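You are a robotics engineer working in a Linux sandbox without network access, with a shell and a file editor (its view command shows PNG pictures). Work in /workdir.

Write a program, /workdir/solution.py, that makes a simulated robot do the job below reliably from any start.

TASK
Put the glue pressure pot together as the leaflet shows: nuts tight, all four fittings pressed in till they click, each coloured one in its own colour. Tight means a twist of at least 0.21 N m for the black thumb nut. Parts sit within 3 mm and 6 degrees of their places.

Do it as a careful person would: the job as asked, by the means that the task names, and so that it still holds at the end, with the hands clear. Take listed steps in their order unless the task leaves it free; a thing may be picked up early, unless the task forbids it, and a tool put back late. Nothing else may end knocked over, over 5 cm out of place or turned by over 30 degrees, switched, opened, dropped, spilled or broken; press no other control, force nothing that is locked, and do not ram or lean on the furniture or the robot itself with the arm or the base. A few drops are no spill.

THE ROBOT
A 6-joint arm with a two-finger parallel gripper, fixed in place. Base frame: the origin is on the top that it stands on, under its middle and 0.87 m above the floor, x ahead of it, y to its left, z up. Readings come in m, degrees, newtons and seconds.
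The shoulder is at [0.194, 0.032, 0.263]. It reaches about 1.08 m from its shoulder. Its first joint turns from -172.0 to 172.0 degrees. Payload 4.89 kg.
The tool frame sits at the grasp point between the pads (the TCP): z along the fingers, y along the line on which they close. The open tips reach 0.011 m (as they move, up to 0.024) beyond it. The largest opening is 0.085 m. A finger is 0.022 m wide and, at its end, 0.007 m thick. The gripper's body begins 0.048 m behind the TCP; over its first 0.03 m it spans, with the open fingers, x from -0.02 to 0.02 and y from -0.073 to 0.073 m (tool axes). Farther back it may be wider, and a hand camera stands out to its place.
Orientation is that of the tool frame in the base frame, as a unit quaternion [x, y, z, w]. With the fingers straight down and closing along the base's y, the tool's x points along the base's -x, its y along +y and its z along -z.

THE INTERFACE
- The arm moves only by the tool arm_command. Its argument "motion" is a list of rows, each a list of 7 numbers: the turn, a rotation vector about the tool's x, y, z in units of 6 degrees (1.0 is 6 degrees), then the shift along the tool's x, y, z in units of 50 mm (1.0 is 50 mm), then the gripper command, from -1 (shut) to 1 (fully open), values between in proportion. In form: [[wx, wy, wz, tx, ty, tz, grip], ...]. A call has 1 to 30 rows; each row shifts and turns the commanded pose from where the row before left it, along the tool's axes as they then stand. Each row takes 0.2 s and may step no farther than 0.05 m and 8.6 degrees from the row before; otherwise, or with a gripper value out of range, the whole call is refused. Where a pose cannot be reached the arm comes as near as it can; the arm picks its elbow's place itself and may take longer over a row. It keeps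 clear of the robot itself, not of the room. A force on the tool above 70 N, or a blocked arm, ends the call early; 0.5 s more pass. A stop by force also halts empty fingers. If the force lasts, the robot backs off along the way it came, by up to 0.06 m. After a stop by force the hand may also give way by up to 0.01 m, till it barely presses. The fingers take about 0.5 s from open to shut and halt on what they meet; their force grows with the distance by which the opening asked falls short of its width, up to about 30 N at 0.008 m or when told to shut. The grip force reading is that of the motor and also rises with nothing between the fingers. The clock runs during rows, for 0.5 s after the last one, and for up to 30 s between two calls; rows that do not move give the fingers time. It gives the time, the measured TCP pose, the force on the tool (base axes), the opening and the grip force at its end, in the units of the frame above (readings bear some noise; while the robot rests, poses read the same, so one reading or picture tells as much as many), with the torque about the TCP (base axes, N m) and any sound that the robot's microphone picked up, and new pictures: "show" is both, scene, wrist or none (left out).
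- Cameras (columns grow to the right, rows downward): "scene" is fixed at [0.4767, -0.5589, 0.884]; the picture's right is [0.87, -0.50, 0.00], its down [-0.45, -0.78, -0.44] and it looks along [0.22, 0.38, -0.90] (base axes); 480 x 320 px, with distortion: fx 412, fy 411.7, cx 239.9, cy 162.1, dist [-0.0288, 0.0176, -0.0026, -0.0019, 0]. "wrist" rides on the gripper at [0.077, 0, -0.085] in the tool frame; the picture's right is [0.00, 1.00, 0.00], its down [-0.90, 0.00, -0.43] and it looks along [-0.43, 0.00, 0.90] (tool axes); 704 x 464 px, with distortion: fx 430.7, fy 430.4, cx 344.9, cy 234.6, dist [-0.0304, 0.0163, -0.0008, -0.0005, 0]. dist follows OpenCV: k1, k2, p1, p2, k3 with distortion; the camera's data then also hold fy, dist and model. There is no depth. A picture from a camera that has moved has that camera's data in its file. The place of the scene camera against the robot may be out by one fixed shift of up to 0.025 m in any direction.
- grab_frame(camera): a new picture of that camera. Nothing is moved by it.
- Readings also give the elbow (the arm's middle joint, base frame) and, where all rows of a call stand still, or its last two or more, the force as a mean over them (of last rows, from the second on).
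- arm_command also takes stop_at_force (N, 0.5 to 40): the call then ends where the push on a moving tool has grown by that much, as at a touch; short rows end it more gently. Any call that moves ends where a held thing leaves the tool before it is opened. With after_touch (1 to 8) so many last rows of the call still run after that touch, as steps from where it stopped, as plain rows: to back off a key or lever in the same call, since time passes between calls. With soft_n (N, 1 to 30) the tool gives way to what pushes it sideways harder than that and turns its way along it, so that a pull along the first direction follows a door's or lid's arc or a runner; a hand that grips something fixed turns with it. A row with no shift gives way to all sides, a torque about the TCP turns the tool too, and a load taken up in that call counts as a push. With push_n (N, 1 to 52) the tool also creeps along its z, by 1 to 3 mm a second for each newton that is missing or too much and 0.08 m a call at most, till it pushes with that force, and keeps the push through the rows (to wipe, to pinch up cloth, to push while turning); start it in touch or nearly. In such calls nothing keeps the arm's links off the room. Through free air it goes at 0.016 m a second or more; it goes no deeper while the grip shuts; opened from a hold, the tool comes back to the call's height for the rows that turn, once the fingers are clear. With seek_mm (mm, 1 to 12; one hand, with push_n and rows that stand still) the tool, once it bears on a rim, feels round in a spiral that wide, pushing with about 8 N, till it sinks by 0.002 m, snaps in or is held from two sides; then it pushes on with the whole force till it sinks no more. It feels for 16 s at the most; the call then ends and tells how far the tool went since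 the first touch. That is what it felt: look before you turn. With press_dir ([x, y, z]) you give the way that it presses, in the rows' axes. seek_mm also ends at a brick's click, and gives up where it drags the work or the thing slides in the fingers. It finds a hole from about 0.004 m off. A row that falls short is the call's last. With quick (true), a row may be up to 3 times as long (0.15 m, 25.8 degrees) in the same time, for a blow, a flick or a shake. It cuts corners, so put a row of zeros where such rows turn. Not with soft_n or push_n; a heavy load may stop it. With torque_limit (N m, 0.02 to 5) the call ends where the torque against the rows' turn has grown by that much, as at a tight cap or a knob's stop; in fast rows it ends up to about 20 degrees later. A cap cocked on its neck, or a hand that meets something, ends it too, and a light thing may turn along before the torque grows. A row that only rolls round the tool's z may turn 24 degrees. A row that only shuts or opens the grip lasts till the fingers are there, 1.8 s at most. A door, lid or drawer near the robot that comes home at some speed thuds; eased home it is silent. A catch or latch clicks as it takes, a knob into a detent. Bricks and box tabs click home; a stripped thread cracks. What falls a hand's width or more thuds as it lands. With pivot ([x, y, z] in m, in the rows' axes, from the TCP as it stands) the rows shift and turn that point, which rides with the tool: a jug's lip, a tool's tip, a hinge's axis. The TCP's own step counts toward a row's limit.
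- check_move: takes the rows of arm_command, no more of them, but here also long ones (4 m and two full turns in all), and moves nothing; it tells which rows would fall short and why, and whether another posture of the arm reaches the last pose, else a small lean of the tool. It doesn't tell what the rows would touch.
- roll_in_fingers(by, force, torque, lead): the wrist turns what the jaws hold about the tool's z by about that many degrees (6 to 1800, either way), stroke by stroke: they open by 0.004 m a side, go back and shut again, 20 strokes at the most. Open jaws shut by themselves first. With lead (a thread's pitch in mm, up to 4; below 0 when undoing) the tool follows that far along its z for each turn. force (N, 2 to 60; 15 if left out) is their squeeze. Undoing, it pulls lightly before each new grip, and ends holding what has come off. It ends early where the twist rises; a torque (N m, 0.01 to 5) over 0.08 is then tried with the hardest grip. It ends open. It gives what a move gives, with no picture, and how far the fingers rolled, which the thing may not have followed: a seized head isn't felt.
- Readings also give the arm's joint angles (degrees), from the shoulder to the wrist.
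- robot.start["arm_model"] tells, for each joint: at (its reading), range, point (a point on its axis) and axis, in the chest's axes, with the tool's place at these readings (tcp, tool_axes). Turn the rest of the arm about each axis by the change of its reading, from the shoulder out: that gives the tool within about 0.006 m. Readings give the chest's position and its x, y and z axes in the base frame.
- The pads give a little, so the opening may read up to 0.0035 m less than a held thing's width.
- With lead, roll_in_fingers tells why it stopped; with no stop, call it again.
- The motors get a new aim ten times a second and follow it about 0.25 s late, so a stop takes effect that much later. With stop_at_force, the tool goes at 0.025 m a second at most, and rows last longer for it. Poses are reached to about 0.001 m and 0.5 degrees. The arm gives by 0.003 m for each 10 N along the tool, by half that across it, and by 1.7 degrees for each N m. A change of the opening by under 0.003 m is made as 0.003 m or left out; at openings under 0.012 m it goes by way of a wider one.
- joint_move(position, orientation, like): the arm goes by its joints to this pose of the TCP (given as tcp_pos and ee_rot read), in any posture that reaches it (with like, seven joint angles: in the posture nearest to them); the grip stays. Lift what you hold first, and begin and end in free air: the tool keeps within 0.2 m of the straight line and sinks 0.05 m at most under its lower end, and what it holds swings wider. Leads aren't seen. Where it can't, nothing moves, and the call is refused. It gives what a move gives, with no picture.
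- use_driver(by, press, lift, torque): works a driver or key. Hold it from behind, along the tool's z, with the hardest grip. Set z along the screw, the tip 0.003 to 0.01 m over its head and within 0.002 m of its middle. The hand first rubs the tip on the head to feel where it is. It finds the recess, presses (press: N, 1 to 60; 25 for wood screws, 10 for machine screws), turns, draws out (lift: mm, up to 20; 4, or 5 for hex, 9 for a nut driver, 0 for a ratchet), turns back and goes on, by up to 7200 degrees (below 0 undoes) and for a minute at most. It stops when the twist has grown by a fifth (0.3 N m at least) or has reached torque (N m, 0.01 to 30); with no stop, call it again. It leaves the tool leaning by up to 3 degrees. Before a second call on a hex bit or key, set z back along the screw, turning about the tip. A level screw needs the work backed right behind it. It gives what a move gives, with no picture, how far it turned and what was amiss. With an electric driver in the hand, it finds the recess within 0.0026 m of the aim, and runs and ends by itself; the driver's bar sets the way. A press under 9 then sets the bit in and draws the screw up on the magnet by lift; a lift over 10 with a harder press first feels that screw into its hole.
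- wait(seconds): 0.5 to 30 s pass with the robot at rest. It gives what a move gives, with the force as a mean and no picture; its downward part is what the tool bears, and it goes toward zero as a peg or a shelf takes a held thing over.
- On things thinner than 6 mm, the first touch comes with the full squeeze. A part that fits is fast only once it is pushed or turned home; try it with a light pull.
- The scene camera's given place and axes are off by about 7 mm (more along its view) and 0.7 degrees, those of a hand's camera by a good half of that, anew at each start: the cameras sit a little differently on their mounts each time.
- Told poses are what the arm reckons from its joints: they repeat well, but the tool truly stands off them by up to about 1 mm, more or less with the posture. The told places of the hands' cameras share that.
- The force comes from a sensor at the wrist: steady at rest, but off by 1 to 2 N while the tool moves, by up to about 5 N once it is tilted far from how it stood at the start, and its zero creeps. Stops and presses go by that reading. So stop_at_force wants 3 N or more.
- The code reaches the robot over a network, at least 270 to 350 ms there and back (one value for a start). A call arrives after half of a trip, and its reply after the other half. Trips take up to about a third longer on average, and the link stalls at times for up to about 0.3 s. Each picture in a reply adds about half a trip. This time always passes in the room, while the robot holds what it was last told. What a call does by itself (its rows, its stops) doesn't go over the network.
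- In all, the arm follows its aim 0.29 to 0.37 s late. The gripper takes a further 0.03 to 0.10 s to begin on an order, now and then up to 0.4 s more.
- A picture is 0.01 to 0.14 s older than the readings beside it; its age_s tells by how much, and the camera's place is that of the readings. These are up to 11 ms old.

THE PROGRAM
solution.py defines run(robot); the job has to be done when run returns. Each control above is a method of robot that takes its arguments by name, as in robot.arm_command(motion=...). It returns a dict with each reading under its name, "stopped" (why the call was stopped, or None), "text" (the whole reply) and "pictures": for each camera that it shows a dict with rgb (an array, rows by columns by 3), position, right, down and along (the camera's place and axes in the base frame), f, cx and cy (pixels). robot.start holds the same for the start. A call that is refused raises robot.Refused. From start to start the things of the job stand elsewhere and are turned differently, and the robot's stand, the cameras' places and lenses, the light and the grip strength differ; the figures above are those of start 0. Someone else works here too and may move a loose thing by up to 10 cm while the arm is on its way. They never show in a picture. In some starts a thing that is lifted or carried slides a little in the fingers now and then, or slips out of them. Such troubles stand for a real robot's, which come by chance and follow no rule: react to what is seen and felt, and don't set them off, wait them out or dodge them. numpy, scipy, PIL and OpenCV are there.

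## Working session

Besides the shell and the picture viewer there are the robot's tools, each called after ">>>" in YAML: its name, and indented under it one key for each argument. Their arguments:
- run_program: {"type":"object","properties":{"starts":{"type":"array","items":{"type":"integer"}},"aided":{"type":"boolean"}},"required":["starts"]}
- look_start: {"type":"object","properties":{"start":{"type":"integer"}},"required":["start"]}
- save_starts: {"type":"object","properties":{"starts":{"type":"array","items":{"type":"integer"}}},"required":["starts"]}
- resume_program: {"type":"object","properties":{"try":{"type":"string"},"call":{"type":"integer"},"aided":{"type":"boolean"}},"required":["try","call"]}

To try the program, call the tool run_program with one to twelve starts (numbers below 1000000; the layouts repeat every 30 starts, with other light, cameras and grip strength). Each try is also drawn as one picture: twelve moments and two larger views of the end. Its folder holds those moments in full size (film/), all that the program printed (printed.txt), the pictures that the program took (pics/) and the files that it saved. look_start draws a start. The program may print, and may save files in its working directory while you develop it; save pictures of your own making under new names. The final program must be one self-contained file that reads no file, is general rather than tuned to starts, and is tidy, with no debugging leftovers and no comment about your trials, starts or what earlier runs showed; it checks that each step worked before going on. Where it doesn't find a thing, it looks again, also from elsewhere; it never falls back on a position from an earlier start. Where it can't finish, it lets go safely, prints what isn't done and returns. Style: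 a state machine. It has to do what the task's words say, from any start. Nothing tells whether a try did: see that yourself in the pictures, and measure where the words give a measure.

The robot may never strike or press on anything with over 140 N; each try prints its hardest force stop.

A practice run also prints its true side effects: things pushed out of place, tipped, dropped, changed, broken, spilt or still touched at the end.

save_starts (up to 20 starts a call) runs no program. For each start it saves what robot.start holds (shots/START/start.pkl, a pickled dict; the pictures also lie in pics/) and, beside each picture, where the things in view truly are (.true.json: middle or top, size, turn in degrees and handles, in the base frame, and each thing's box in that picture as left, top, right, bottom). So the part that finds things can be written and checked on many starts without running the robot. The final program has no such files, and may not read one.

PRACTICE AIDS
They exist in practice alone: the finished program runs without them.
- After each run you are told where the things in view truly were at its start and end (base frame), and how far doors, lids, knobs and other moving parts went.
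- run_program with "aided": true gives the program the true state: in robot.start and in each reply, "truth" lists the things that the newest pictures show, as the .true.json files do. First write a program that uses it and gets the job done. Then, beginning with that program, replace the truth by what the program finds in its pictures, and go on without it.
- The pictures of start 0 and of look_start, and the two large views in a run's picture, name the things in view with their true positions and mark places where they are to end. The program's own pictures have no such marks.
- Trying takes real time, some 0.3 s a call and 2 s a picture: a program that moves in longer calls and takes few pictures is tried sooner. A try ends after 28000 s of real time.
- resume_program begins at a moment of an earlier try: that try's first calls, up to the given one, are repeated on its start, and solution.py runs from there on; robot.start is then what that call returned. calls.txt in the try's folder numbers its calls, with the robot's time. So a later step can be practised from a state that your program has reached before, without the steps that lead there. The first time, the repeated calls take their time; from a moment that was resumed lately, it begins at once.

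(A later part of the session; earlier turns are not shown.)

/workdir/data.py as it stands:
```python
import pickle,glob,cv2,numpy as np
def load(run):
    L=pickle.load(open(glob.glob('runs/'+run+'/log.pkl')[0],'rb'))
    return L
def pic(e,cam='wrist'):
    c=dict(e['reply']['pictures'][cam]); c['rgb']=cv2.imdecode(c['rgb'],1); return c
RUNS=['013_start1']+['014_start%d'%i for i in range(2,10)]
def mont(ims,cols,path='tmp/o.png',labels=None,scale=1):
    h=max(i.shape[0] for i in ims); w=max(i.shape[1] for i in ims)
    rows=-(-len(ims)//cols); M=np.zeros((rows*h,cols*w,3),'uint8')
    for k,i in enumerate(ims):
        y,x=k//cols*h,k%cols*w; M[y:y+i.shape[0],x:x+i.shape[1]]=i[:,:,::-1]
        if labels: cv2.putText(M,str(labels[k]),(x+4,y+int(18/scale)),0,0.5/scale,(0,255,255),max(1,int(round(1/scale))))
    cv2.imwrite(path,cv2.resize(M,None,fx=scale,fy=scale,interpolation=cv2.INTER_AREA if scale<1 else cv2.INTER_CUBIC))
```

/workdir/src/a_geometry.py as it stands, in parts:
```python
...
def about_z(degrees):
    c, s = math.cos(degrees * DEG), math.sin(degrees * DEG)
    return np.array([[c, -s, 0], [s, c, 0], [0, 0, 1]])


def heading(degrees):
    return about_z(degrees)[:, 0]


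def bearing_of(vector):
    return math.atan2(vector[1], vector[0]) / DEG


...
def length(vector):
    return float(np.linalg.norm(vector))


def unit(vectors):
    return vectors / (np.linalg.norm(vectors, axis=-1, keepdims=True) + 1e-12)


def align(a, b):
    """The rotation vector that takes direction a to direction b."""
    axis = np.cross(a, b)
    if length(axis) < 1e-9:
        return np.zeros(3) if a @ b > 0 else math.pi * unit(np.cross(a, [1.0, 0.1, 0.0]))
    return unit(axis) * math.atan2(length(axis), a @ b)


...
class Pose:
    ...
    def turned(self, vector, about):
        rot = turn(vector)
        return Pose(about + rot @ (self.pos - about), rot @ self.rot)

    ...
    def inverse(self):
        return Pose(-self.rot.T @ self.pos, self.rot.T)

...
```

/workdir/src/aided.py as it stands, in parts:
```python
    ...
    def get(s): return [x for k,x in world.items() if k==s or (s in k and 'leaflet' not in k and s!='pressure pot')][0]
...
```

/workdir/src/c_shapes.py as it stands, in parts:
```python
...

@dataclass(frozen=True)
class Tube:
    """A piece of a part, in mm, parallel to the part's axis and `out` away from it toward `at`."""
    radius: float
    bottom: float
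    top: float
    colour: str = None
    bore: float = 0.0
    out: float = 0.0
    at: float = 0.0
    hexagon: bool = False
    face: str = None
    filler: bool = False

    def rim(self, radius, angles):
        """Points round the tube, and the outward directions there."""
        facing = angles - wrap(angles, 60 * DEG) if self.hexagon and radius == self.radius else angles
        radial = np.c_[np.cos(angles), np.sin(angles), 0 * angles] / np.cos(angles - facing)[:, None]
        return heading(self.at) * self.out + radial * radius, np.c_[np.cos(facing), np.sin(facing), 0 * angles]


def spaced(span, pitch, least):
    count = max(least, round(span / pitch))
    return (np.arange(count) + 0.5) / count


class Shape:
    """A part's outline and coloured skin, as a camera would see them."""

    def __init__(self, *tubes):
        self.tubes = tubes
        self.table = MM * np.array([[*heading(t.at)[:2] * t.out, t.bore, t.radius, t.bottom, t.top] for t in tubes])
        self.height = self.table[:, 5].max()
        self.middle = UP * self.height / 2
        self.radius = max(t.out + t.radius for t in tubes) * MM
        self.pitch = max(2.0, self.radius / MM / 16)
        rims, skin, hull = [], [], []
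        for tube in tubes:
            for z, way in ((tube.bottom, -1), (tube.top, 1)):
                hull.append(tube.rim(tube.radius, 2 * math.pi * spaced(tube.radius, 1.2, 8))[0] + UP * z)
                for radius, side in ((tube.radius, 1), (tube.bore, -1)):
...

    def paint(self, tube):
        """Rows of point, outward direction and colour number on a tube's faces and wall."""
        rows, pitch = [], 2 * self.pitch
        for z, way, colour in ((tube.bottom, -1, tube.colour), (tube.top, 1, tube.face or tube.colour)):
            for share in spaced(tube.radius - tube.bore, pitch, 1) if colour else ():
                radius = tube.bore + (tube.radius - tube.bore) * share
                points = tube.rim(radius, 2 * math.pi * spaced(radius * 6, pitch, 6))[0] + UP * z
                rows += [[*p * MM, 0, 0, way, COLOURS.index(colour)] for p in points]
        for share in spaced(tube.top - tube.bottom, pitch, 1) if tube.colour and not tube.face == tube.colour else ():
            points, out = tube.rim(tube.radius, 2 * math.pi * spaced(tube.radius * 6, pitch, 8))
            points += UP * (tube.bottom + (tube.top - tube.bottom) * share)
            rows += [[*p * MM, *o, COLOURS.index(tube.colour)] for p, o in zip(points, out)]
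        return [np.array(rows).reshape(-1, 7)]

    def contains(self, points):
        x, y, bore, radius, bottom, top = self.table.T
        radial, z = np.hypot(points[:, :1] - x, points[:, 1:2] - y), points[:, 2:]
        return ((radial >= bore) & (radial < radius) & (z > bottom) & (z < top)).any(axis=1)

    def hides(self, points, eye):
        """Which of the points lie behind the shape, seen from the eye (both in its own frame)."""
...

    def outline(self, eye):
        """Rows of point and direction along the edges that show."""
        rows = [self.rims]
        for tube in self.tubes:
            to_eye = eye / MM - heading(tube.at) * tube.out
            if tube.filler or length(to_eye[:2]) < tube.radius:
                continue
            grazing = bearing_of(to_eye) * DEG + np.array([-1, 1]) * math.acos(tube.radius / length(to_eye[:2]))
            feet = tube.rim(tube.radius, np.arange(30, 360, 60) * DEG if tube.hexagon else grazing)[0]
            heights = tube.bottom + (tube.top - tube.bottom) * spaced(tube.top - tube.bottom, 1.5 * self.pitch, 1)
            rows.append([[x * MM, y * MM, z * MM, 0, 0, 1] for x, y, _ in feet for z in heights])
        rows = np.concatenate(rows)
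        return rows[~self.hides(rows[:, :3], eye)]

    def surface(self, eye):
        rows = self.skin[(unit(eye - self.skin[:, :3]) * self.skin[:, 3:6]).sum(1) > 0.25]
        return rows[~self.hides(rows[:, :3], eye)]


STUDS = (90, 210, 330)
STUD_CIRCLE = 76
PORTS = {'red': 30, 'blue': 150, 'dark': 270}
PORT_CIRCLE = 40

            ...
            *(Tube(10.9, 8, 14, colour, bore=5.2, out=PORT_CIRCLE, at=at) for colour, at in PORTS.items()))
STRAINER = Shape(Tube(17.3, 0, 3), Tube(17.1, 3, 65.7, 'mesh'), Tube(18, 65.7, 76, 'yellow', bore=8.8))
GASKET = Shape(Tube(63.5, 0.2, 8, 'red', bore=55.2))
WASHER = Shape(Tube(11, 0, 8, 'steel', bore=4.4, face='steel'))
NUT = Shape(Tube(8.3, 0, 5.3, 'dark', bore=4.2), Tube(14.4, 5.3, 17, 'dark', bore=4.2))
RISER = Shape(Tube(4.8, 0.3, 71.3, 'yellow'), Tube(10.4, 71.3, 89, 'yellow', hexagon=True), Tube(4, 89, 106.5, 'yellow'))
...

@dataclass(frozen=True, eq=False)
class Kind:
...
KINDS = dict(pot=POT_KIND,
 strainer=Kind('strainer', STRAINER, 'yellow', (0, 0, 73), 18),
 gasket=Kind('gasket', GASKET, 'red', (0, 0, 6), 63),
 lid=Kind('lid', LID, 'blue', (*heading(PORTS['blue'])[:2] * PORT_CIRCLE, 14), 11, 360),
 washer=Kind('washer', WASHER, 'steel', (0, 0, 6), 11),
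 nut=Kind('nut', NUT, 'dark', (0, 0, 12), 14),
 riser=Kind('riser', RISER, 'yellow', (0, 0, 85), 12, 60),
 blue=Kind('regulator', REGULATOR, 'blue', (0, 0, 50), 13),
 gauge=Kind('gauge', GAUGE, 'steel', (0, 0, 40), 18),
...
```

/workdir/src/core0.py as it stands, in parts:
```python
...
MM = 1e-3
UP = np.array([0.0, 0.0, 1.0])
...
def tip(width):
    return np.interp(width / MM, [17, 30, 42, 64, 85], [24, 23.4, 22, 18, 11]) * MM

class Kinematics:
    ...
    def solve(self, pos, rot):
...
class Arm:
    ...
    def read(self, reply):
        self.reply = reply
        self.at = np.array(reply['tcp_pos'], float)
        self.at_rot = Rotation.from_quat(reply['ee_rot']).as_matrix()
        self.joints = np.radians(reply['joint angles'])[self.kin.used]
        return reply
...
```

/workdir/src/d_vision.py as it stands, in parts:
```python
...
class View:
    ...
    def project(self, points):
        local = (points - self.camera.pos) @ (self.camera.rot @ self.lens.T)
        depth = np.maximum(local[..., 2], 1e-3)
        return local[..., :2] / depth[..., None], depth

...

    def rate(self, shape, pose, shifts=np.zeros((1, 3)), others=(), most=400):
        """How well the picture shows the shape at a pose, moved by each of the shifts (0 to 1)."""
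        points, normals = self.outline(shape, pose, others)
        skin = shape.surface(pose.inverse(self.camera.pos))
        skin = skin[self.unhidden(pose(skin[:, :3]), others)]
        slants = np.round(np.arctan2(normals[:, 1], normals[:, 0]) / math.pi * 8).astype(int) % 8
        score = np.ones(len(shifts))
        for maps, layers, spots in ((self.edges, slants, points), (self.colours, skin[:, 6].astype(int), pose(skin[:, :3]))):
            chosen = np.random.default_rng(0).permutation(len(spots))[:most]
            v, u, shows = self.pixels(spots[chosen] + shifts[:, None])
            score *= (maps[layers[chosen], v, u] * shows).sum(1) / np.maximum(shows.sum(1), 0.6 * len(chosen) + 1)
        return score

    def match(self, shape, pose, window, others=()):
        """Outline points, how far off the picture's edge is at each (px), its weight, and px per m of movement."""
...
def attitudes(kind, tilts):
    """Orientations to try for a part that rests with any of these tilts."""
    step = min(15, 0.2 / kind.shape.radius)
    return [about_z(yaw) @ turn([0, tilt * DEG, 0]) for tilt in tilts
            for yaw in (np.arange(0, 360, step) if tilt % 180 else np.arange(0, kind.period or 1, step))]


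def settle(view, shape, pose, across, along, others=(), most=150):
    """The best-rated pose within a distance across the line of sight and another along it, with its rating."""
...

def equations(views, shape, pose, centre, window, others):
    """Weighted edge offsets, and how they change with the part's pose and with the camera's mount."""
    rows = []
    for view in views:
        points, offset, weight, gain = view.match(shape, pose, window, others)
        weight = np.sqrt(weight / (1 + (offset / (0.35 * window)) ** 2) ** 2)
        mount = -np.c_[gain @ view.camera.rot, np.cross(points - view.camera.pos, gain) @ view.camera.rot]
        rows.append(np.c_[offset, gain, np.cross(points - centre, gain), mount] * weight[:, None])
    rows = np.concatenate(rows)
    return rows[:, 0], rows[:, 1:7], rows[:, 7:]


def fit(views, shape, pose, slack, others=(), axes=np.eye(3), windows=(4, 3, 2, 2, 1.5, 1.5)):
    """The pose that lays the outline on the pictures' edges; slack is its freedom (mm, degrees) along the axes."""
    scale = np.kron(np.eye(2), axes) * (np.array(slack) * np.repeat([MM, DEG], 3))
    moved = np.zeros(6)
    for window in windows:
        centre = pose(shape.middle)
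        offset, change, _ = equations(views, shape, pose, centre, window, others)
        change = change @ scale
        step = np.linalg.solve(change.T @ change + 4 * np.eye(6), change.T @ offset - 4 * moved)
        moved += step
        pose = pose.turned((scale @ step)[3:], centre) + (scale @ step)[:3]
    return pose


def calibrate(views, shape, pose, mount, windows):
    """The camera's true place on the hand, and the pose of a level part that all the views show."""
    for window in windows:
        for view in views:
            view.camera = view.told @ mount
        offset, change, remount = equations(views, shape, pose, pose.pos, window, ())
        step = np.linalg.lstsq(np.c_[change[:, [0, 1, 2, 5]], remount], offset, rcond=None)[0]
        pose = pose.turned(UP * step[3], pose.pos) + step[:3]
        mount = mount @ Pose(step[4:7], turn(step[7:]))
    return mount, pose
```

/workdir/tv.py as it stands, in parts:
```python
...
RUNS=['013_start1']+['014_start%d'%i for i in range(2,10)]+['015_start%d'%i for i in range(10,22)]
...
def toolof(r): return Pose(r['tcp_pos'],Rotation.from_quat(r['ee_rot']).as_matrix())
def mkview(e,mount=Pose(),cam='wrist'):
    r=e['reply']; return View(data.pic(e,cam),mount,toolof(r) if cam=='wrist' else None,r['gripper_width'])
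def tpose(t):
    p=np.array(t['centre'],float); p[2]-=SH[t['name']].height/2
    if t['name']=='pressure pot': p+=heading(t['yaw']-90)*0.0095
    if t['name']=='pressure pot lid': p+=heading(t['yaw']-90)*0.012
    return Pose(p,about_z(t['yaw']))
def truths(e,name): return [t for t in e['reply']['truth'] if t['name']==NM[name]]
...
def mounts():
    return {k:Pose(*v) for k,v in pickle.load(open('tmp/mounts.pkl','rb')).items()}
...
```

```bash
cd /workdir && python3 - <<'EOF'
s=open('src/d_vision.py').read()
s=s.replace("step = min(15, 0.2 / kind.shape.radius)","step = min(15, 0.35 / kind.shape.radius)")
s=s.replace('''def equations(''','''def in_hand(view, shape, pose):
    """The pose of a held part, which may have slid or tipped between the pads, with its rating."""
    tool, trials = view.tool, []
    pads = tool(UP * (tip(view.width) - 6 * MM))
    slides = np.stack(np.meshgrid(np.arange(-12, 12.1, 0.6), 0, np.arange(-4.2, 16, 0.6)), -1).reshape(-1, 3)
    for angle in np.arange(-16, 17, 4 if shape.radius < 0.03 else 2):
        tipped = pose.turned(tool.rot[:, 1] * angle * DEG, pads)
        scores = view.rate(shape, tipped, slides @ tool.rot.T * MM, most=250)
        scores *= 1 - 0.01 * np.linalg.norm(slides, axis=1) - 0.006 * abs(angle)
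        trials.append((scores.max(), tipped + tool.rot @ slides[scores.argmax()] * MM))
    pose = max(trials, key=lambda trial: trial[0])[1]
    pose = fit([view], shape, pose, (1.5, 0.5, 1.5, 1, 2, 2), axes=tool.rot, windows=(5, 4, 3, 3, 2, 2))
    return view.rate(shape, pose)[0], pose


def equations(''')
open('src/d_vision.py','w').write(s)
EOF
cat > t_hand.py <<'EOF'
from tv import *
import time,collections
M=mounts(); R=collections.defaultdict(list); runs=RUNS[int(sys.argv[1])::2]
for run in runs:
    L=data.load(run); pre=None
    for i,e in enumerate(L):
        name=e['name']
        if e['tag'] not in('pre','grip','hover') or not truths(e,name): continue
        tool=toolof(e['reply']); t=min(truths(e,name),key=lambda t:length(np.array(t['centre'])-tool.pos)); T=tpose(t); sh=KINDS[name].shape
        if e['tag']=='pre': pre=T; continue
        if e['tag']=='grip':
            rel=tool.inverse@pre
            if name!='gasket': rel.pos[1]-=rel(sh.middle)[1]
            continue
        if e['reply']['gripper_width']<0.004: continue
        v=mkview(e,M[run]); t0=time.time()
        s,p=in_hand(v,sh,tool@rel); dt=time.time()-t0
        c=p(sh.middle+(np.array([0,0.012,0]) if name=='lid' else 0)); d=tool.rot.T@(c-t['centre'])/MM
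        R[name].append([s,*d,p.tilt-t['tilt'],dt])
        if length(d)>2.5 or abs(p.tilt-t['tilt'])>2.5 or t['tilt']>3: print(run,i,name,'s %.2f'%s,d.round(1),'tilt %.1f true %d'%(p.tilt,t['tilt']))
pickle.dump(dict(R),open('tmp/h%s.pkl'%sys.argv[1],'wb'))
EOF
cat > t_hand2.py <<'EOF'
import pickle,numpy as np
A=[pickle.load(open('tmp/h%d.pkl'%i,'rb')) for i in (0,1)]
for n in A[0]:
    a=np.array(A[0][n]+A[1].get(n,[])); print('%-9s n%3d score min %.2f med %.2f | mean'%(n,len(a),a[:,0].min(),np.median(a[:,0])),np.median(a[:,1:-1],0).round(1),'sd',a[:,1:-1].std(0).round(1),'max',abs(a[:,1:-1]).max(0).round(1),'t %.1f'%a[:,-1].mean())
EOF
export OMP_NUM_THREADS=1 OPENBLAS_NUM_THREADS=1; python3 t_hand.py 0 > tmp/d1.txt & python3 t_hand.py 1 > tmp/d2.txt; wait; cat tmp/d1.txt tmp/d2.txt; python3 t_hand2.py
```

```text
013_start1 85 riser s 0.55 [-6.2 -0.2 -0.8] tilt 16.2 true 0
013_start1 106 red s 0.59 [-0.6 -0.1  0.3] tilt 3.6 true 0
014_start3 28 gasket s 0.53 [ 1.6 -0.7  2.2] tilt 11.6 true 9
014_start3 79 nut s 0.70 [-1.8 -0.1  2.2] tilt 0.2 true 1
014_start3 87 riser s 0.52 [-6.2  0.1 -0.2] tilt 16.0 true 0
014_start3 108 red s 0.56 [ 1.2  0.  -0.6] tilt 7.6 true 0
014_start5 79 riser s 0.58 [-7.1 -0.2 -0.6] tilt 15.7 true 1
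014_start5 93 gauge s 0.74 [-2.   0.3  1.7] tilt 0.8 true 1
014_start5 100 red s 0.59 [ 0.9 -0.6 -3. ] tilt 3.7 true 0
014_start7 69 nut s 0.65 [-1.5 -0.6  0.7] tilt 0.4 true 3
014_start7 85 riser s 0.56 [-6.5  0.2 -2.6] tilt 16.1 true 0
014_start7 106 red s 0.65 [-0.1  0.1 -1.1] tilt 3.8 true 0
014_start9 86 nut s 0.60 [-1.3  0.6  2.7] tilt 1.1 true 0
014_start9 94 riser s 0.48 [-3.2 -0.3 -2.6] tilt 11.8 true 1
014_start9 115 red s 0.58 [0.2 0.4 0.1] tilt 3.6 true 0
015_start11 70 nut s 0.65 [-1.5 -0.6  2.1] tilt 0.7 true 0
015_start11 86 riser s 0.51 [-4.1 -0.3 -4.3] tilt 16.1 true 1
015_start11 107 red s 0.60 [-0.2 -0.3  0.1] tilt 4.3 true 1
015_start13 30 gasket s 0.68 [-2.2 -2.7  7.3] tilt 4.5 true 5
015_start13 77 nut s 0.58 [-1.3  0.5  2.1] tilt 0.3 true 3
015_start13 88 nut s 0.59 [-1.8  0.2  2.8] tilt 0.4 true 2
015_start13 102 riser s 0.50 [-4.9  0.5  0.9] tilt 11.5 true 0
015_start13 116 gauge s 0.84 [-0.7  0.7  1. ] tilt 3.2 true 4
015_start13 123 red s 0.51 [ 1.   0.1 -2.5] tilt 4.2 true 9
015_start15 23 gasket s 0.81 [-1.1 -1.   4.4] tilt 5.2 true 5
015_start15 89 riser s 0.53 [-5.4  0.2 -3.1] tilt 15.9 true 0
015_start17 23 gasket s 0.50 [ 1.9 -2.4  7.1] tilt 14.2 true 9
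015_start17 79 riser s 0.57 [-4.9 -0.3 -0.7] tilt 12.4 true 0
015_start19 86 riser s 0.53 [-3.4 -0.4 -3.7] tilt 10.9 true 0
015_start21 23 gasket s 0.54 [-2.3 -2.   7.1] tilt 1.6 true 2
015_start21 86 riser s 0.45 [-3.2  0.1 -3. ] tilt 11.7 true 1
014_start2 67 nut s 0.62 [-1.6 -0.   2.5] tilt 0.2 true 1
014_start2 75 nut s 0.63 [-0.7 -0.1  1.3] tilt 0.2 true 3
014_start2 83 nut s 0.65 [-1.9 -0.1  3.6] tilt 3.7 true 2
014_start2 91 riser s 0.52 [-5.5 -0.1 -1.1] tilt 11.9 true 0
014_start4 64 nut s 0.54 [-1.7  0.   1.4] tilt 0.2 true 3
014_start4 88 riser s 0.48 [-5.5 -0.5 -1.9] tilt 11.7 true 0
014_start6 22 gasket s 0.79 [-1.3  0.1  4.9] tilt 1.3 true 4
014_start6 61 nut s 0.59 [-1.1  0.6  3.1] tilt 0.5 true 2
014_start6 73 riser s 0.49 [-2.5 -0.6 -1.9] tilt 11.4 true 1
014_start6 80 blue s 0.66 [-0.5 -1.3  2.6] tilt 0.5 true 0
014_start6 94 red s 0.59 [-1.6 -0.1  3.3] tilt 0.7 true 1
014_start8 22 gasket s 0.26 [-0.5 -0.   7. ] tilt 16.2 true 25
014_start8 61 nut s 0.60 [-1.7  0.2  2.5] tilt 0.4 true 2
014_start8 69 nut s 0.60 [-1.9  0.   3.3] tilt 0.2 true 2
014_start8 77 nut s 0.64 [-1.7 -0.7  3.5] tilt 0.8 true 1
014_start8 92 blue s 0.67 [-0.6 -0.   2.7] tilt 0.2 true 0
015_start10 23 gasket s 0.41 [-0.2 -1.2  5.5] tilt 3.4 true 0
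015_start10 73 nut s 0.60 [-1.9 -0.3  2.1] tilt 0.4 true 1
015_start10 89 riser s 0.50 [-6.4 -0.5 -1.2] tilt 15.9 true 0
015_start12 23 gasket s 0.49 [-1.8 -1.4  5.1] tilt 2.5 true 1
015_start12 86 riser s 0.54 [-6.5  0.8 -1.5] tilt 15.4 true 0
015_start12 107 red s 0.64 [ 0.6 -0.6 -0.2] tilt 4.0 true 0
015_start14 84 nut s 0.59 [-2.5 -0.8  3.1] tilt 0.5 true 3
015_start14 92 nut s 0.64 [-3.1 -0.5  4.3] tilt 2.5 true 2
015_start14 100 riser s 0.52 [-3.4 -0.5 -2.4] tilt 11.4 true 0
015_start16 72 nut s 0.62 [-2.  -0.1  1.6] tilt 0.3 true 2
015_start16 80 nut s 0.60 [-1.6 -0.4  2.1] tilt 0.2 true 2
015_start16 88 nut s 0.65 [-1.9 -0.2  1.8] tilt 0.7 true 1
015_start16 96 riser s 0.58 [-3.5 -0.4 -5.1] tilt 15.5 true 0
015_start18 86 riser s 0.44 [-6.2  0.3 -1.6] tilt 16.1 true 0
015_start18 107 red s 0.53 [-0.1  0.4  0.4] tilt 4.2 true 1
015_start20 70 nut s 0.55 [-0.1 -0.2  0.2] tilt 4.1 true 1
015_start20 107 red s 0.53 [ 0.5  0.  -1.1] tilt 3.6 true 0
strainer  n 21 score min 0.64 med 0.75 | mean [-0.3 -0.1  0.3  0.4] sd [0.6 0.4 0.7 0.4] max [2.  1.1 1.4 0.8] t 0.3
gasket    n 21 score min 0.26 med 0.80 | mean [-0.  -0.9  1.7  0.3] sd [1.1 0.9 2.8 2.5] max [2.3 2.7 7.3 8.8] t 0.4
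lid       n 21 score min 0.66 med 0.78 | mean [ 0.2 -0.3  0.   0.3] sd [0.4 0.5 0.7 0.1] max [0.6 1.3 1.7 0.5] t 0.5
washer    n 62 score min 0.20 med 0.73 | mean [-0.3 -0.   0.3  0.3] sd [0.6 0.4 0.9 0.5] max [2.1 1.  2.4 1.7] t 0.1
nut       n 59 score min 0.53 med 0.62 | mean [-1.1 -0.1  1.4 -0.8] sd [0.7 0.4 1.1 1.2] max [3.1 1.1 4.3 3.1] t 0.2
riser     n 21 score min 0.41 med 0.52 | mean [-4.9 -0.2 -1.6 12.4] sd [1.8 0.4 1.4 4.4] max [ 7.1  0.9  5.1 16.2] t 0.2
blue      n 21 score min 0.61 med 0.68 | mean [-0.5 -0.   1.1  0.4] sd [0.6 0.4 0.8 0.4] max [1.9 1.3 2.7 1.3] t 0.2
gauge     n 19 score min 0.74 med 0.81 | mean [-0.8 -0.   0.3 -0.2] sd [0.6 0.5 0.8 0.5] max [2.  1.2 1.8 1.6] t 0.3
red       n 20 score min 0.50 med 0.59 | mean [-0.   0.1  0.   1. ] sd [0.8 0.5 1.4 2.6] max [1.6 1.1 3.3 7.6] t 0.2
```

```bash
cd /workdir && cat > t5.py <<'EOF'
from tv import *
M=mounts(); ims=[]; lab=[]
from scipy.ndimage import map_coordinates
# radial profile of nut and blue rims
for name,z,r0 in (('nut',17,14.4),('blue',58.3,12.6)):
  for run in ['015_start18','015_start17','014_start3']:
    L=data.load(run); e=[e for e in L if e['tag']=='pre' and e['name']==name][0]
    v=mkview(e,M[run]); t=min(truths(e,name),key=lambda t:length(np.array(t['centre'])-v.tool.pos)); T=tpose(t); sh=KINDS[name].shape
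    p=fit([v],sh,T,(2,2,0.1,0.01,0.01,0.01))
    A,Rr=np.meshgrid(np.arange(0,360,0.25)*DEG,np.arange(r0-2.5,r0+2.5,0.025))
    uv=v.project(p(np.stack([Rr*np.cos(A),Rr*np.sin(A),0*A+z],-1)*MM))[0].astype(np.float32)
    im=cv2.remap((255*(v.rgb/255.)**0.6).astype('uint8'),uv,None,cv2.INTER_CUBIC); im[20::40,::6]=(0,255,0); im[::4,::120]=(255,0,0); ims.append(im); lab.append('%s r from %.1f, dotted each 1mm from %.1f'%(name,r0-2.5,r0-2))
data.mont(ims,1,'tmp/o.png',labels=lab)
EOF
python3 t5.py
```

```text
(no output)
```

View /workdir/tmp/o.png

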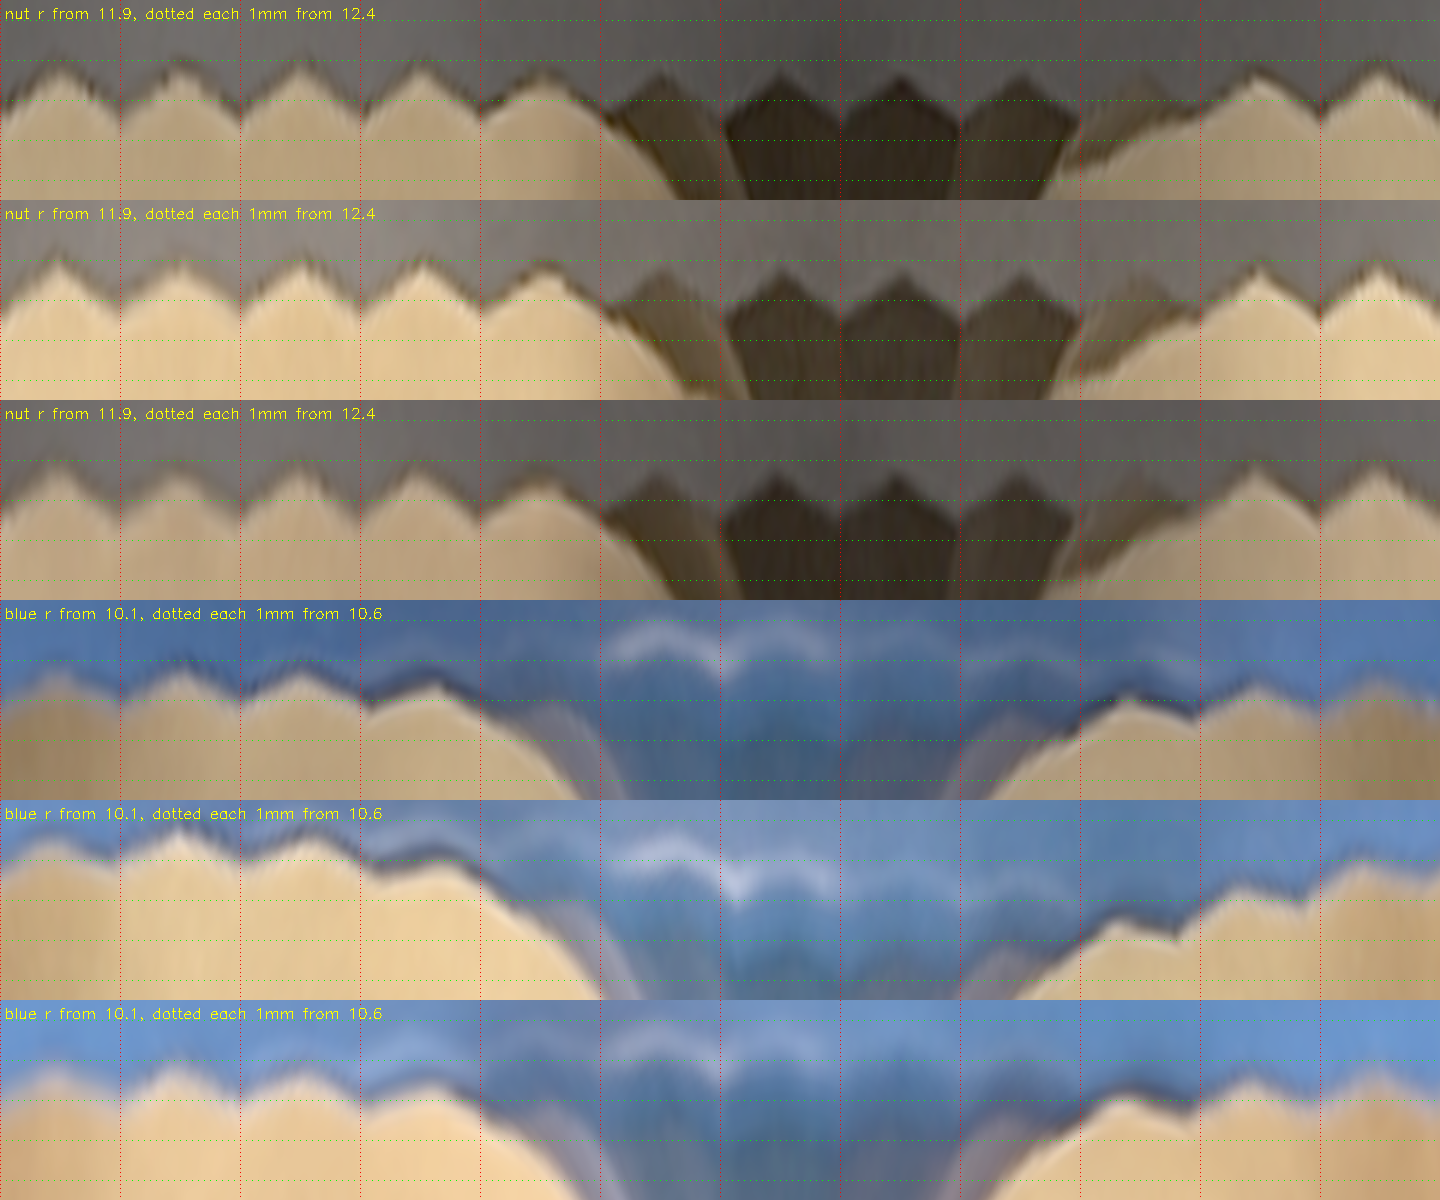

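```bash
cd /workdir && python3 - <<'EOF'
s=open('src/c_shapes.py').read()
i=s.index("@dataclass(frozen=True)\nclass Tube"); j=s.index("    def paint(")
s=s[:i]+'''@dataclass(frozen=True)
class Tube:
    """A piece of a part, in mm, parallel to the part's axis and `out` away from it toward `at`."""
    radius: float
    bottom: float
    top: float
    colour: str = None
    bore: float = 0.0
    out: float = 0.0
    at: float = 0.0
    corners: int = 0        # a hexagon or a fluted knob, with its corners at `peak`
    peak: float = 0.0
    fillets: tuple = (0, 0)
    face: str = None        # the colour of the top, where the wall only mirrors what is near
    filler: bool = False    # takes up room, but has no edge of its own

    def rim(self, radius, shares):
        """Points at these shares of the way round, and the outward directions there."""
        spokes = lambda share: np.c_[np.sin(share * 2 * math.pi), np.cos(share * 2 * math.pi), 0 * share]
        points, outward = spokes(shares) * radius, spokes(shares)
        if self.corners and radius == self.radius:
            side, along = np.divmod(shares * 2 * self.corners, 1)
            a, b = (spokes(k / 2 / self.corners) * np.where(k % 2, radius, self.peak)[:, None] for k in (side, side + 1))
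            points, outward = a + (b - a) * along[:, None], unit(np.cross(UP, b - a))
        return heading(self.at) * self.out + points, outward


def spaced(span, pitch, least):
    count = max(least, round(span / pitch))
    return (np.arange(count) + 0.5) / count


class Shape:
    """A part's outline and coloured skin, as a camera would see them."""

    def __init__(self, *tubes):
        self.tubes = tubes
        self.table = MM * np.array([[*heading(t.at)[:2] * t.out, t.bore, t.radius, t.bottom, t.top] for t in tubes])
        self.height = self.table[:, 5].max()
        self.middle = UP * self.height / 2
        self.radius = max(t.out + max(t.radius, t.peak) for t in tubes) * MM
        self.pitch = max(1.5, self.radius / MM / 16)
        self.rims = np.concatenate([rows for tube in tubes if not tube.filler for rows in self.trace(tube)])
        self.skin = np.concatenate([self.paint(tube) for tube in tubes])
        self.hull = MM * np.concatenate([t.rim(t.radius, spaced(t.radius, 1.2, 12))[0] + UP * z
                                         for t in tubes for z in (t.bottom, t.top)])

    def trace(self, tube):
        """Rows of point, outward direction, way of the face and fillet along a tube's open rims."""
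        for z, way, fillet in zip((tube.bottom, tube.top), (-1, 1), tube.fillets):
            for radius, side in ((tube.radius, 1), (tube.bore, -1))[:2 if tube.bore else 1]:
                points, outward = tube.rim(radius, spaced(radius * 6, self.pitch, 12) if side < 0 or not tube.corners
                                           else spaced(0, 1, 48))
                points, outward = (points + UP * z) * MM, outward * side
                rows = np.c_[points, outward, np.tile([way, fillet * MM], (len(points), 1))]
                yield rows[~self.contains(points + 0.2 * MM * (outward - way * UP))]

'''+s[j:]
s=s.replace("tube.rim(radius, 2 * math.pi * spaced(radius * 6, pitch, 6))","tube.rim(radius, spaced(radius * 6, pitch, 6))")
s=s.replace("tube.rim(tube.radius, 2 * math.pi * spaced(tube.radius * 6, pitch, 8))","tube.rim(tube.radius, spaced(tube.radius * 6, pitch, 8))")
s=s.replace("return [np.array(rows).reshape(-1, 7)]","return np.array(rows).reshape(-1, 7)")
s=s.replace("rows, pitch = [], 2 * self.pitch","rows, pitch = [], 2.5 * self.pitch")
i=s.index("    def outline("); j=s.index("    def surface(")
s=s[:i]+'''    def outline(self, eye):
        """Rows of point and direction along the edges that show."""
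        rims = self.rims[~self.hides(self.rims[:, :3], eye)]
        points, outward, facing, fillet = rims[:, :3], rims[:, 3:6], rims[:, 6:7] * UP, rims[:, 7:]
        along, sight = np.cross(UP, outward), eye - points
        grazed = unit(np.cross(along, sight))
        grazed *= np.sign((grazed * (outward + facing)).sum(1, keepdims=True))
        shows = (fillet[:, 0] == 0) | ((sight * outward).sum(1) * (sight * facing).sum(1) < 0)
        walls = []
        for tube in self.tubes:
            to_eye = eye / MM - heading(tube.at) * tube.out
            if tube.filler or length(to_eye[:2]) < tube.radius:
                continue
            grazing = 90 - bearing_of(to_eye) + np.array([-1, 1]) * math.acos(tube.radius / length(to_eye[:2])) / DEG
            shares = np.round(grazing / 360 * tube.corners) / tube.corners if tube.corners else grazing / 360
            feet = tube.rim(tube.radius, np.arange(6) / 6 if tube.corners == 6 else shares % 1)[0]
            low, high = tube.bottom + tube.fillets[0], tube.top - tube.fillets[1]
            walls += [[x * MM, y * MM, (low + (high - low) * share) * MM, 0, 0, 1]
                      for x, y, _ in feet for share in spaced(high - low, 1.5 * self.pitch, 1)]
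        walls = np.reshape(walls, (-1, 6))
        return np.r_[np.c_[points + fillet * (grazed - outward - facing), along][shows], walls[~self.hides(walls[:, :3], eye)]]

'''+s[j:]
i=s.index("NUT = Shape("); j=s.index("@dataclass(frozen=True, eq=False)")
s=s[:i]+'''NUT = Shape(Tube(8.3, 0, 5, 'dark', bore=4.2), Tube(13.7, 5, 17, 'dark', bore=4.2, corners=12, peak=15))
STEM = Tube(4.75, 0, 13, 'yellow', fillets=(1.5, 0))
RISER = Shape(Tube(4.8, 0, 71.3, fillets=(1.5, 0)), Tube(10.4, 71.3, 89, 'yellow', corners=6, peak=12),
              Tube(4.2, 89, 107, 'yellow', fillets=(0, 1.5)))
REGULATOR = Shape(STEM, Tube(12, 13, 36), Tube(12, 36, 59, 'blue', corners=12, peak=13, fillets=(0, 2)))
GAUGE = Shape(STEM, Tube(8, 13, 23, 'yellow', corners=6, peak=9.2),
              Tube(20, 23, 42.7, 'dark', fillets=(1.5, 1.5)), Tube(18.1, 42.7, 43, face='steel'))
VALVE = Shape(STEM, Tube(8.66, 13, 21.5, 'yellow', corners=6, peak=10), Tube(8.75, 21.5, 47, 'red', fillets=(0, 2.5)))


'''+s[j:]
s=s.replace("(0, 0, 12), 14)","(0, 0, 12), 14, 30)").replace("(0, 0, 50), 13)","(0, 0, 50), 13, 30)")
open('src/c_shapes.py','w').write(s)
s=open('src/d_vision.py').read()
s=s.replace("np.arange(0, kind.period or 1, step))]","np.arange(0, kind.period or 1, min(step, kind.period / 4 or 1)))]")
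open('src/d_vision.py','w').write(s)
EOF
cat > t_dim.py <<'EOF'
from tv import *
import tv,time,collections,dataclasses
M=mounts()
def gather(name):
    out=[]
    for run in RUNS:
        L=data.load(run)
        for e in L:
            if e['tag'] not in('near','pre','hover') or e['name']!=name or not truths(e,name): continue
            if e['tag']=='hover' and e['reply']['gripper_width']<0.004: continue
            v=mkview(e,M[run]); t=min(truths(e,name),key=lambda t:length(np.array(t['centre'])-v.tool.pos))
            if t['tilt']>0: continue
            T=tpose(t); oth=[]
            if e['tag']!='hover' and name in('red','blue','gauge','riser'):
                oth=[(Shape(Tube(16,0,30 if name=='riser' else 14,'red',bore=6)),Pose(np.r_[T.pos[:2],-0.122]))]
            v.shade,v.covered; del v.__dict__['smooth']; v.rgb=None
            out.append([v,T,oth])
    return out[:70]
def cost(sh,D):
    c=0;n=0
    for v,T,oth,p in D:
        _,off,w,_=v.match(sh,p,3,oth); c+=(w*np.exp(-off**2/2/0.8**2)).sum(); n+=len(w)
    return c/n
PAR=dict(red=[(0,'fillets',0),(1,'bottom'),(1,'top'),(1,'radius'),(2,'radius'),(2,'top'),(2,'fillets',1)],
 blue=[(1,'bottom'),(1,'top'),(1,'radius'),(2,'radius'),(2,'peak'),(2,'top'),(2,'fillets',1),(2,'fillets',0),(1,'fillets',0)],
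 gauge=[(2,'bottom'),(2,'radius'),(2,'fillets',0),(2,'fillets',1),(2,'top'),(3,'top'),(3,'radius')],
 nut=[(1,'bottom'),(1,'radius'),(1,'peak'),(1,'top'),(1,'bore')],
 riser=[(0,'fillets',0),(0,'radius'),(1,'bottom'),(1,'top'),(2,'radius'),(2,'fillets',1),(2,'top')],
 strainer=[(0,'radius'),(0,'top'),(1,'radius'),(2,'bottom'),(2,'bore')])
def change(tubes,par,d):
    tubes=list(tubes); t=tubes[par[0]]; i=par[0]
    if par[1]=='fillets':
        f=list(t.fillets); f[par[2]]=round(max(0,f[par[2]]+3*d),2); tubes[i]=dataclasses.replace(t,fillets=tuple(f))
    else:
        if par[1] in('top','bottom'): d*=2
        val=round(getattr(t,par[1])+d,2); tubes[i]=dataclasses.replace(t,**{par[1]:val})
        if par[1]=='radius' and t.corners==6: tubes[i]=dataclasses.replace(tubes[i],peak=round(val/0.866,2))
        if par[1]=='top' and i+1<len(tubes): tubes[i+1]=dataclasses.replace(tubes[i+1],bottom=val)
        if par[1]=='bottom' and i>0: tubes[i-1]=dataclasses.replace(tubes[i-1],top=val)
    return tubes
for name in sys.argv[1:]:
    D0=gather(name); tubes=KINDS[name].shape.tubes
    for it in range(3):
        sh=Shape(*tubes); D=[]
        for v,T,oth in D0:
            p=settle(v,sh,T,0.0015,0,oth)[1] if 0 else T
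            D.append([v,T,oth,fit([v],sh,p,(1,1,0.2,0.1,0.1,2),oth,windows=(6,5,4,3,2,2))])
        best=cost(sh,D); print(name,len(D),'cost %.3f'%best)
        for par in PAR[name]:
            ds=(-0.6,-0.3,-0.15,0.15,0.3,0.6) if it==0 else (-0.2,-0.1,0.1,0.2)
            cs=[cost(Shape(*change(tubes,par,d)),D) for d in ds]
            if max(cs)>best+0.001: best=max(cs); tubes=change(tubes,par,ds[int(np.argmax(cs))])
    for t in tubes: print('  ',t.radius,t.bottom,t.top,'bore',t.bore,'peak',t.peak,t.fillets)
EOF
export OMP_NUM_THREADS=1 OPENBLAS_NUM_THREADS=1; python3 t_dim.py red gauge nut > tmp/d1.txt & python3 t_dim.py blue riser strainer > tmp/d2.txt; wait; cat tmp/d1.txt tmp/d2.txt
```

```text
red 55 cost 0.532
red 55 cost 0.629
red 55 cost 0.634
   4.75 0 13 bore 0.0 peak 0.0 (1.5, 0)
   8.66 13 22.7 bore 0.0 peak 10 (0, 0)
   8.85 22.7 47 bore 0.0 peak 0.0 (0, 2.5)
gauge 44 cost 0.786
gauge 44 cost 0.794
gauge 44 cost 0.793
   4.75 0 13 bore 0.0 peak 0.0 (1.5, 0)
   8 13 23.6 bore 0.0 peak 9.2 (0, 0)
   19.9 23.6 42.7 bore 0.0 peak 0.0 (1.2, 1.2)
   18.1 42.7 43 bore 0.0 peak 0.0 (0, 0)
nut 70 cost 0.665
nut 70 cost 0.725
nut 70 cost 0.725
   8.3 0 6.2 bore 4.2 peak 0.0 (0, 0)
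   13.85 6.2 17 bore 4.05 peak 14.85 (0, 0)
blue 60 cost 0.503
blue 60 cost 0.694
blue 60 cost 0.699
   4.75 0 12.6 bore 0.0 peak 0.0 (1.5, 0)
   11.85 12.6 35.4 bore 0.0 peak 0.0 (0.3, 0)
   12.6 35.4 59 bore 0.0 peak 13.15 (1.8, 2)
riser 58 cost 0.584
riser 58 cost 0.609
riser 58 cost 0.615
   4.9 0 71.3 bore 0.0 peak 0.0 (0, 0)
   10.4 71.3 89.3 bore 0.0 peak 12 (0, 0)
   3.8 89.3 107 bore 0.0 peak 0.0 (0, 1.5)
strainer 60 cost 0.596
strainer 60 cost 0.644
strainer 60 cost 0.648
   16.3 0 4.6 bore 0.0 peak 0.0 (0, 0)
   17.1 4.6 65.9 bore 0.0 peak 0.0 (0, 0)
   18 65.9 76 bore 8.8 peak 0.0 (0, 0)
```

```bash
cd /workdir && python3 - <<'EOF'
s=open('src/c_shapes.py').read()
i=s.index("STRAINER = Shape("); j=s.index("@dataclass(frozen=True, eq=False)")
s=s[:i]+'''STRAINER = Shape(Tube(17.1, 0, 66, 'mesh'), Tube(18, 66, 76, 'yellow', bore=8.8))
GASKET = Shape(Tube(63.5, 0, 8, 'red', bore=55.2))
WASHER = Shape(Tube(11, 0, 8, 'steel', bore=4.4, face='steel'))
NUT = Shape(Tube(8.3, 0, 6, 'dark', bore=4.05), Tube(13.85, 6, 17, 'dark', bore=4.05, corners=12, peak=14.9))
STEM = Tube(4.75, 0, 13, 'yellow', fillets=(1.5, 0))
RISER = Shape(Tube(4.85, 0, 71.2), Tube(10.4, 71.2, 89.2, 'yellow', corners=6, peak=12),
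              Tube(3.9, 89.2, 107, 'yellow', fillets=(0, 1.5)))
REGULATOR = Shape(STEM, Tube(11.9, 13, 35.4), Tube(12.5, 35.4, 59, 'blue', corners=12, peak=13.1, fillets=(1.8, 2)))
GAUGE = Shape(STEM, Tube(8, 13, 23.6, 'yellow', corners=6, peak=9.2),
              Tube(19.9, 23.6, 42.7, 'dark', fillets=(1.2, 1.2)), Tube(18.1, 42.7, 43, face='steel'))
VALVE = Shape(STEM, Tube(8.66, 13, 22.8, 'yellow', corners=6, peak=10), Tube(8.85, 22.8, 47, 'red', fillets=(0, 2.5)))


'''+s[j:]
open('src/c_shapes.py','w').write(s)
s=open('src/d_vision.py').read()
i=s.index("def in_hand("); j=s.index("def equations(")
s=s[:i]+'''def in_hand(view, kind, expected):
    """The pose of a held part, which may have slid, tipped or spun between the pads, and how well it shows."""
    shape, tool, trials = kind.shape, view.tool, []
    pads = tool(UP * (tip(view.width) - 6 * MM))
    slides = np.stack(np.meshgrid(np.arange(-14, 14.1, 0.5), 0, np.arange(-4, 16, 0.5)), -1).reshape(-1, 3)
    droops = np.arange(-6, 10, 1.5) * np.sign(tool.inverse(expected.pos)[1]) if shape is GASKET else [0]
    spins = np.arange(0, kind.period, kind.period / 5) if 0 < kind.period < 100 else [0]
    for angle in np.arange(-18, 19, 2 if shape.radius > 0.03 else 3):
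        poses = [expected.turned(tool.rot @ [droop * DEG, angle * DEG, 0], pads) @ Pose(rot=about_z(spin))
                 for droop in droops for spin in spins]
        scores = np.array([view.rate(shape, pose, slides @ tool.rot.T * MM, most=120, coloured=False) for pose in poses])
        scores *= 1 - 0.008 * np.linalg.norm(slides, axis=1)
        which, slide = np.unravel_index(scores.argmax(), scores.shape)
        trials.append(poses[which] + tool.rot @ slides[slide] * MM)
    rated = []
    for pose in trials + [expected]:
        slack = (1.5, 0.5, 1.5, 3 if shape is GASKET else 1, 2, 3)
        pose = fit([view], shape, pose, slack, axes=tool.rot, expected=expected, windows=(5, 4, 3, 2, 2))
        _, offset, weight, _ = view.match(shape, pose, 3)
        support = weight * np.exp(-(offset / 1.2) ** 2)
        moved = length(pose(shape.middle) - expected(shape.middle)) / MM + length(align(pose.axis, expected.axis)) / DEG
        rated.append(((support - 0.25).sum() * (1 - 0.06 * math.log(1 + moved / 2)), support.mean(), pose))
    return max(rated, key=lambda entry: entry[0])[1:]


'''+s[j:]
i=s.index("def fit("); j=s.index("def calibrate(")
s=s[:i]+'''def fit(views, shape, pose, slack, others=(), axes=np.eye(3), expected=None, windows=(4, 3, 2, 2, 1.5, 1.5)):
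    """The pose that lays the outline on the pictures' edges; slack is its usual error (mm, degrees) along the axes."""
    scale = np.kron(np.eye(2), axes) * (np.array(slack) * np.repeat([MM, DEG], 3))
    expected = expected or pose
    for window in windows:
        centre = pose(shape.middle)
        moved = np.linalg.solve(scale, np.r_[centre - expected(shape.middle), align(expected.axis, pose.axis)])
        pull = 4 / (1 + (moved / 3) ** 2)
        offset, change, _ = equations(views, shape, pose, centre, window, others)
        change = change @ scale
        step = scale @ np.linalg.solve(change.T @ change + np.diag(pull), change.T @ offset - pull * moved)
        pose = pose.turned(step[3:], centre) + step[:3]
    return pose


'''+s[j:]
s=s.replace("others=(), most=400):","others=(), most=400, coloured=True):")
s=s.replace("""        score = np.ones(len(shifts))
        for maps, layers, spots in ((self.edges, slants, points), (self.colours, skin[:, 6].astype(int), pose(skin[:, :3]))):
""","""        score = np.ones(len(shifts))
        cues = (self.edges, slants, points), (self.colours, skin[:, 6].astype(int), pose(skin[:, :3]))
        for maps, layers, spots in cues[:1 + coloured]:
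""")
open('src/d_vision.py','w').write(s)
EOF
sed -i 's/s,p=in_hand(v,sh,tool@rel)/s,p=in_hand(v,KINDS[name],tool@rel)/' t_hand.py
export OMP_NUM_THREADS=1 OPENBLAS_NUM_THREADS=1; python3 t_hand.py 0 > tmp/d1.txt & python3 t_hand.py 1 > tmp/d2.txt; wait; cat tmp/d1.txt tmp/d2.txt; python3 t_hand2.py
```

```text
014_start3 28 gasket s 0.84 [ 0.5 -0.3 -0.5] tilt 8.8 true 9
014_start7 69 nut s 0.64 [-0.2 -0.5 -0.8] tilt 0.4 true 3
015_start13 30 gasket s 0.60 [-1.2 -1.5  3.5] tilt 5.6 true 5
015_start13 77 nut s 0.64 [0.2 0.7 0.4] tilt 0.5 true 3
015_start13 116 gauge s 0.88 [-0.1  0.6  0.3] tilt 3.3 true 4
015_start13 123 red s 0.65 [0.2 0.  1.2] tilt 6.9 true 9
015_start15 23 gasket s 0.80 [-0.3  0.4  0.9] tilt 4.7 true 5
015_start17 23 gasket s 0.60 [-0.4 -1.5  3. ] tilt 10.2 true 9
015_start19 86 riser s 0.75 [ 0.4 -0.2 -2.8] tilt 0.3 true 0
015_start21 23 gasket s 0.61 [-2.  -2.   1.8] tilt 2.9 true 2
015_start21 70 nut s 0.66 [-1.2  0.1 -0.2] tilt 0.2 true 3
014_start2 75 nut s 0.62 [ 0.3 -0.3 -0.1] tilt 0.2 true 3
014_start6 22 gasket s 0.71 [-0.1  0.7  1.4] tilt 3.9 true 4
014_start8 22 gasket s 0.23 [-0.   1.  31.1] tilt 6.3 true 25
015_start12 23 gasket s 0.69 [-1.7 -1.   1.5] tilt 1.4 true 1
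strainer  n 21 score min 0.64 med 0.73 | mean [-0.3 -0.1  0.1  0.3] sd [0.6 0.4 0.6 0.3] max [1.6 1.1 1.3 0.7] t 0.4
gasket    n 21 score min 0.23 med 0.72 | mean [-0.1 -0.6  0.9  0.4] sd [0.7 0.9 6.5 4.1] max [ 2.   2.  31.1 18.7] t 3.2
lid       n 21 score min 0.69 med 0.77 | mean [ 0.2 -0.3  0.   0.3] sd [0.4 0.5 0.7 0.1] max [0.6 1.3 1.8 0.5] t 0.6
washer    n 62 score min 0.56 med 0.76 | mean [-0.2 -0.   0.1  0.3] sd [0.5 0.4 0.7 0.5] max [1.5 1.  1.8 1.5] t 0.3
nut       n 59 score min 0.49 med 0.65 | mean [ 0.1 -0.2 -0.1 -0.8] sd [0.5 0.4 0.7 0.9] max [1.4 1.1 1.7 2.8] t 1.0
riser     n 21 score min 0.41 med 0.71 | mean [-0.4 -0.1 -0.7  0.2] sd [0.5 0.4 0.8 0.5] max [1.8 1.1 2.8 1.7] t 1.1
blue      n 21 score min 0.69 med 0.78 | mean [ 0.2 -0.  -0.4  0.2] sd [0.5 0.4 0.7 0.3] max [1.4 1.3 1.5 0.8] t 1.0
gauge     n 19 score min 0.44 med 0.83 | mean [-0.2  0.  -0.3 -0. ] sd [0.6 0.5 0.8 0.7] max [1.3 1.3 1.8 2.4] t 0.4
red       n 20 score min 0.49 med 0.70 | mean [ 0.1  0.  -0.2  0.2] sd [0.4 0.5 0.8 0.6] max [0.8 1.3 2.1 2.1] t 1.1
```

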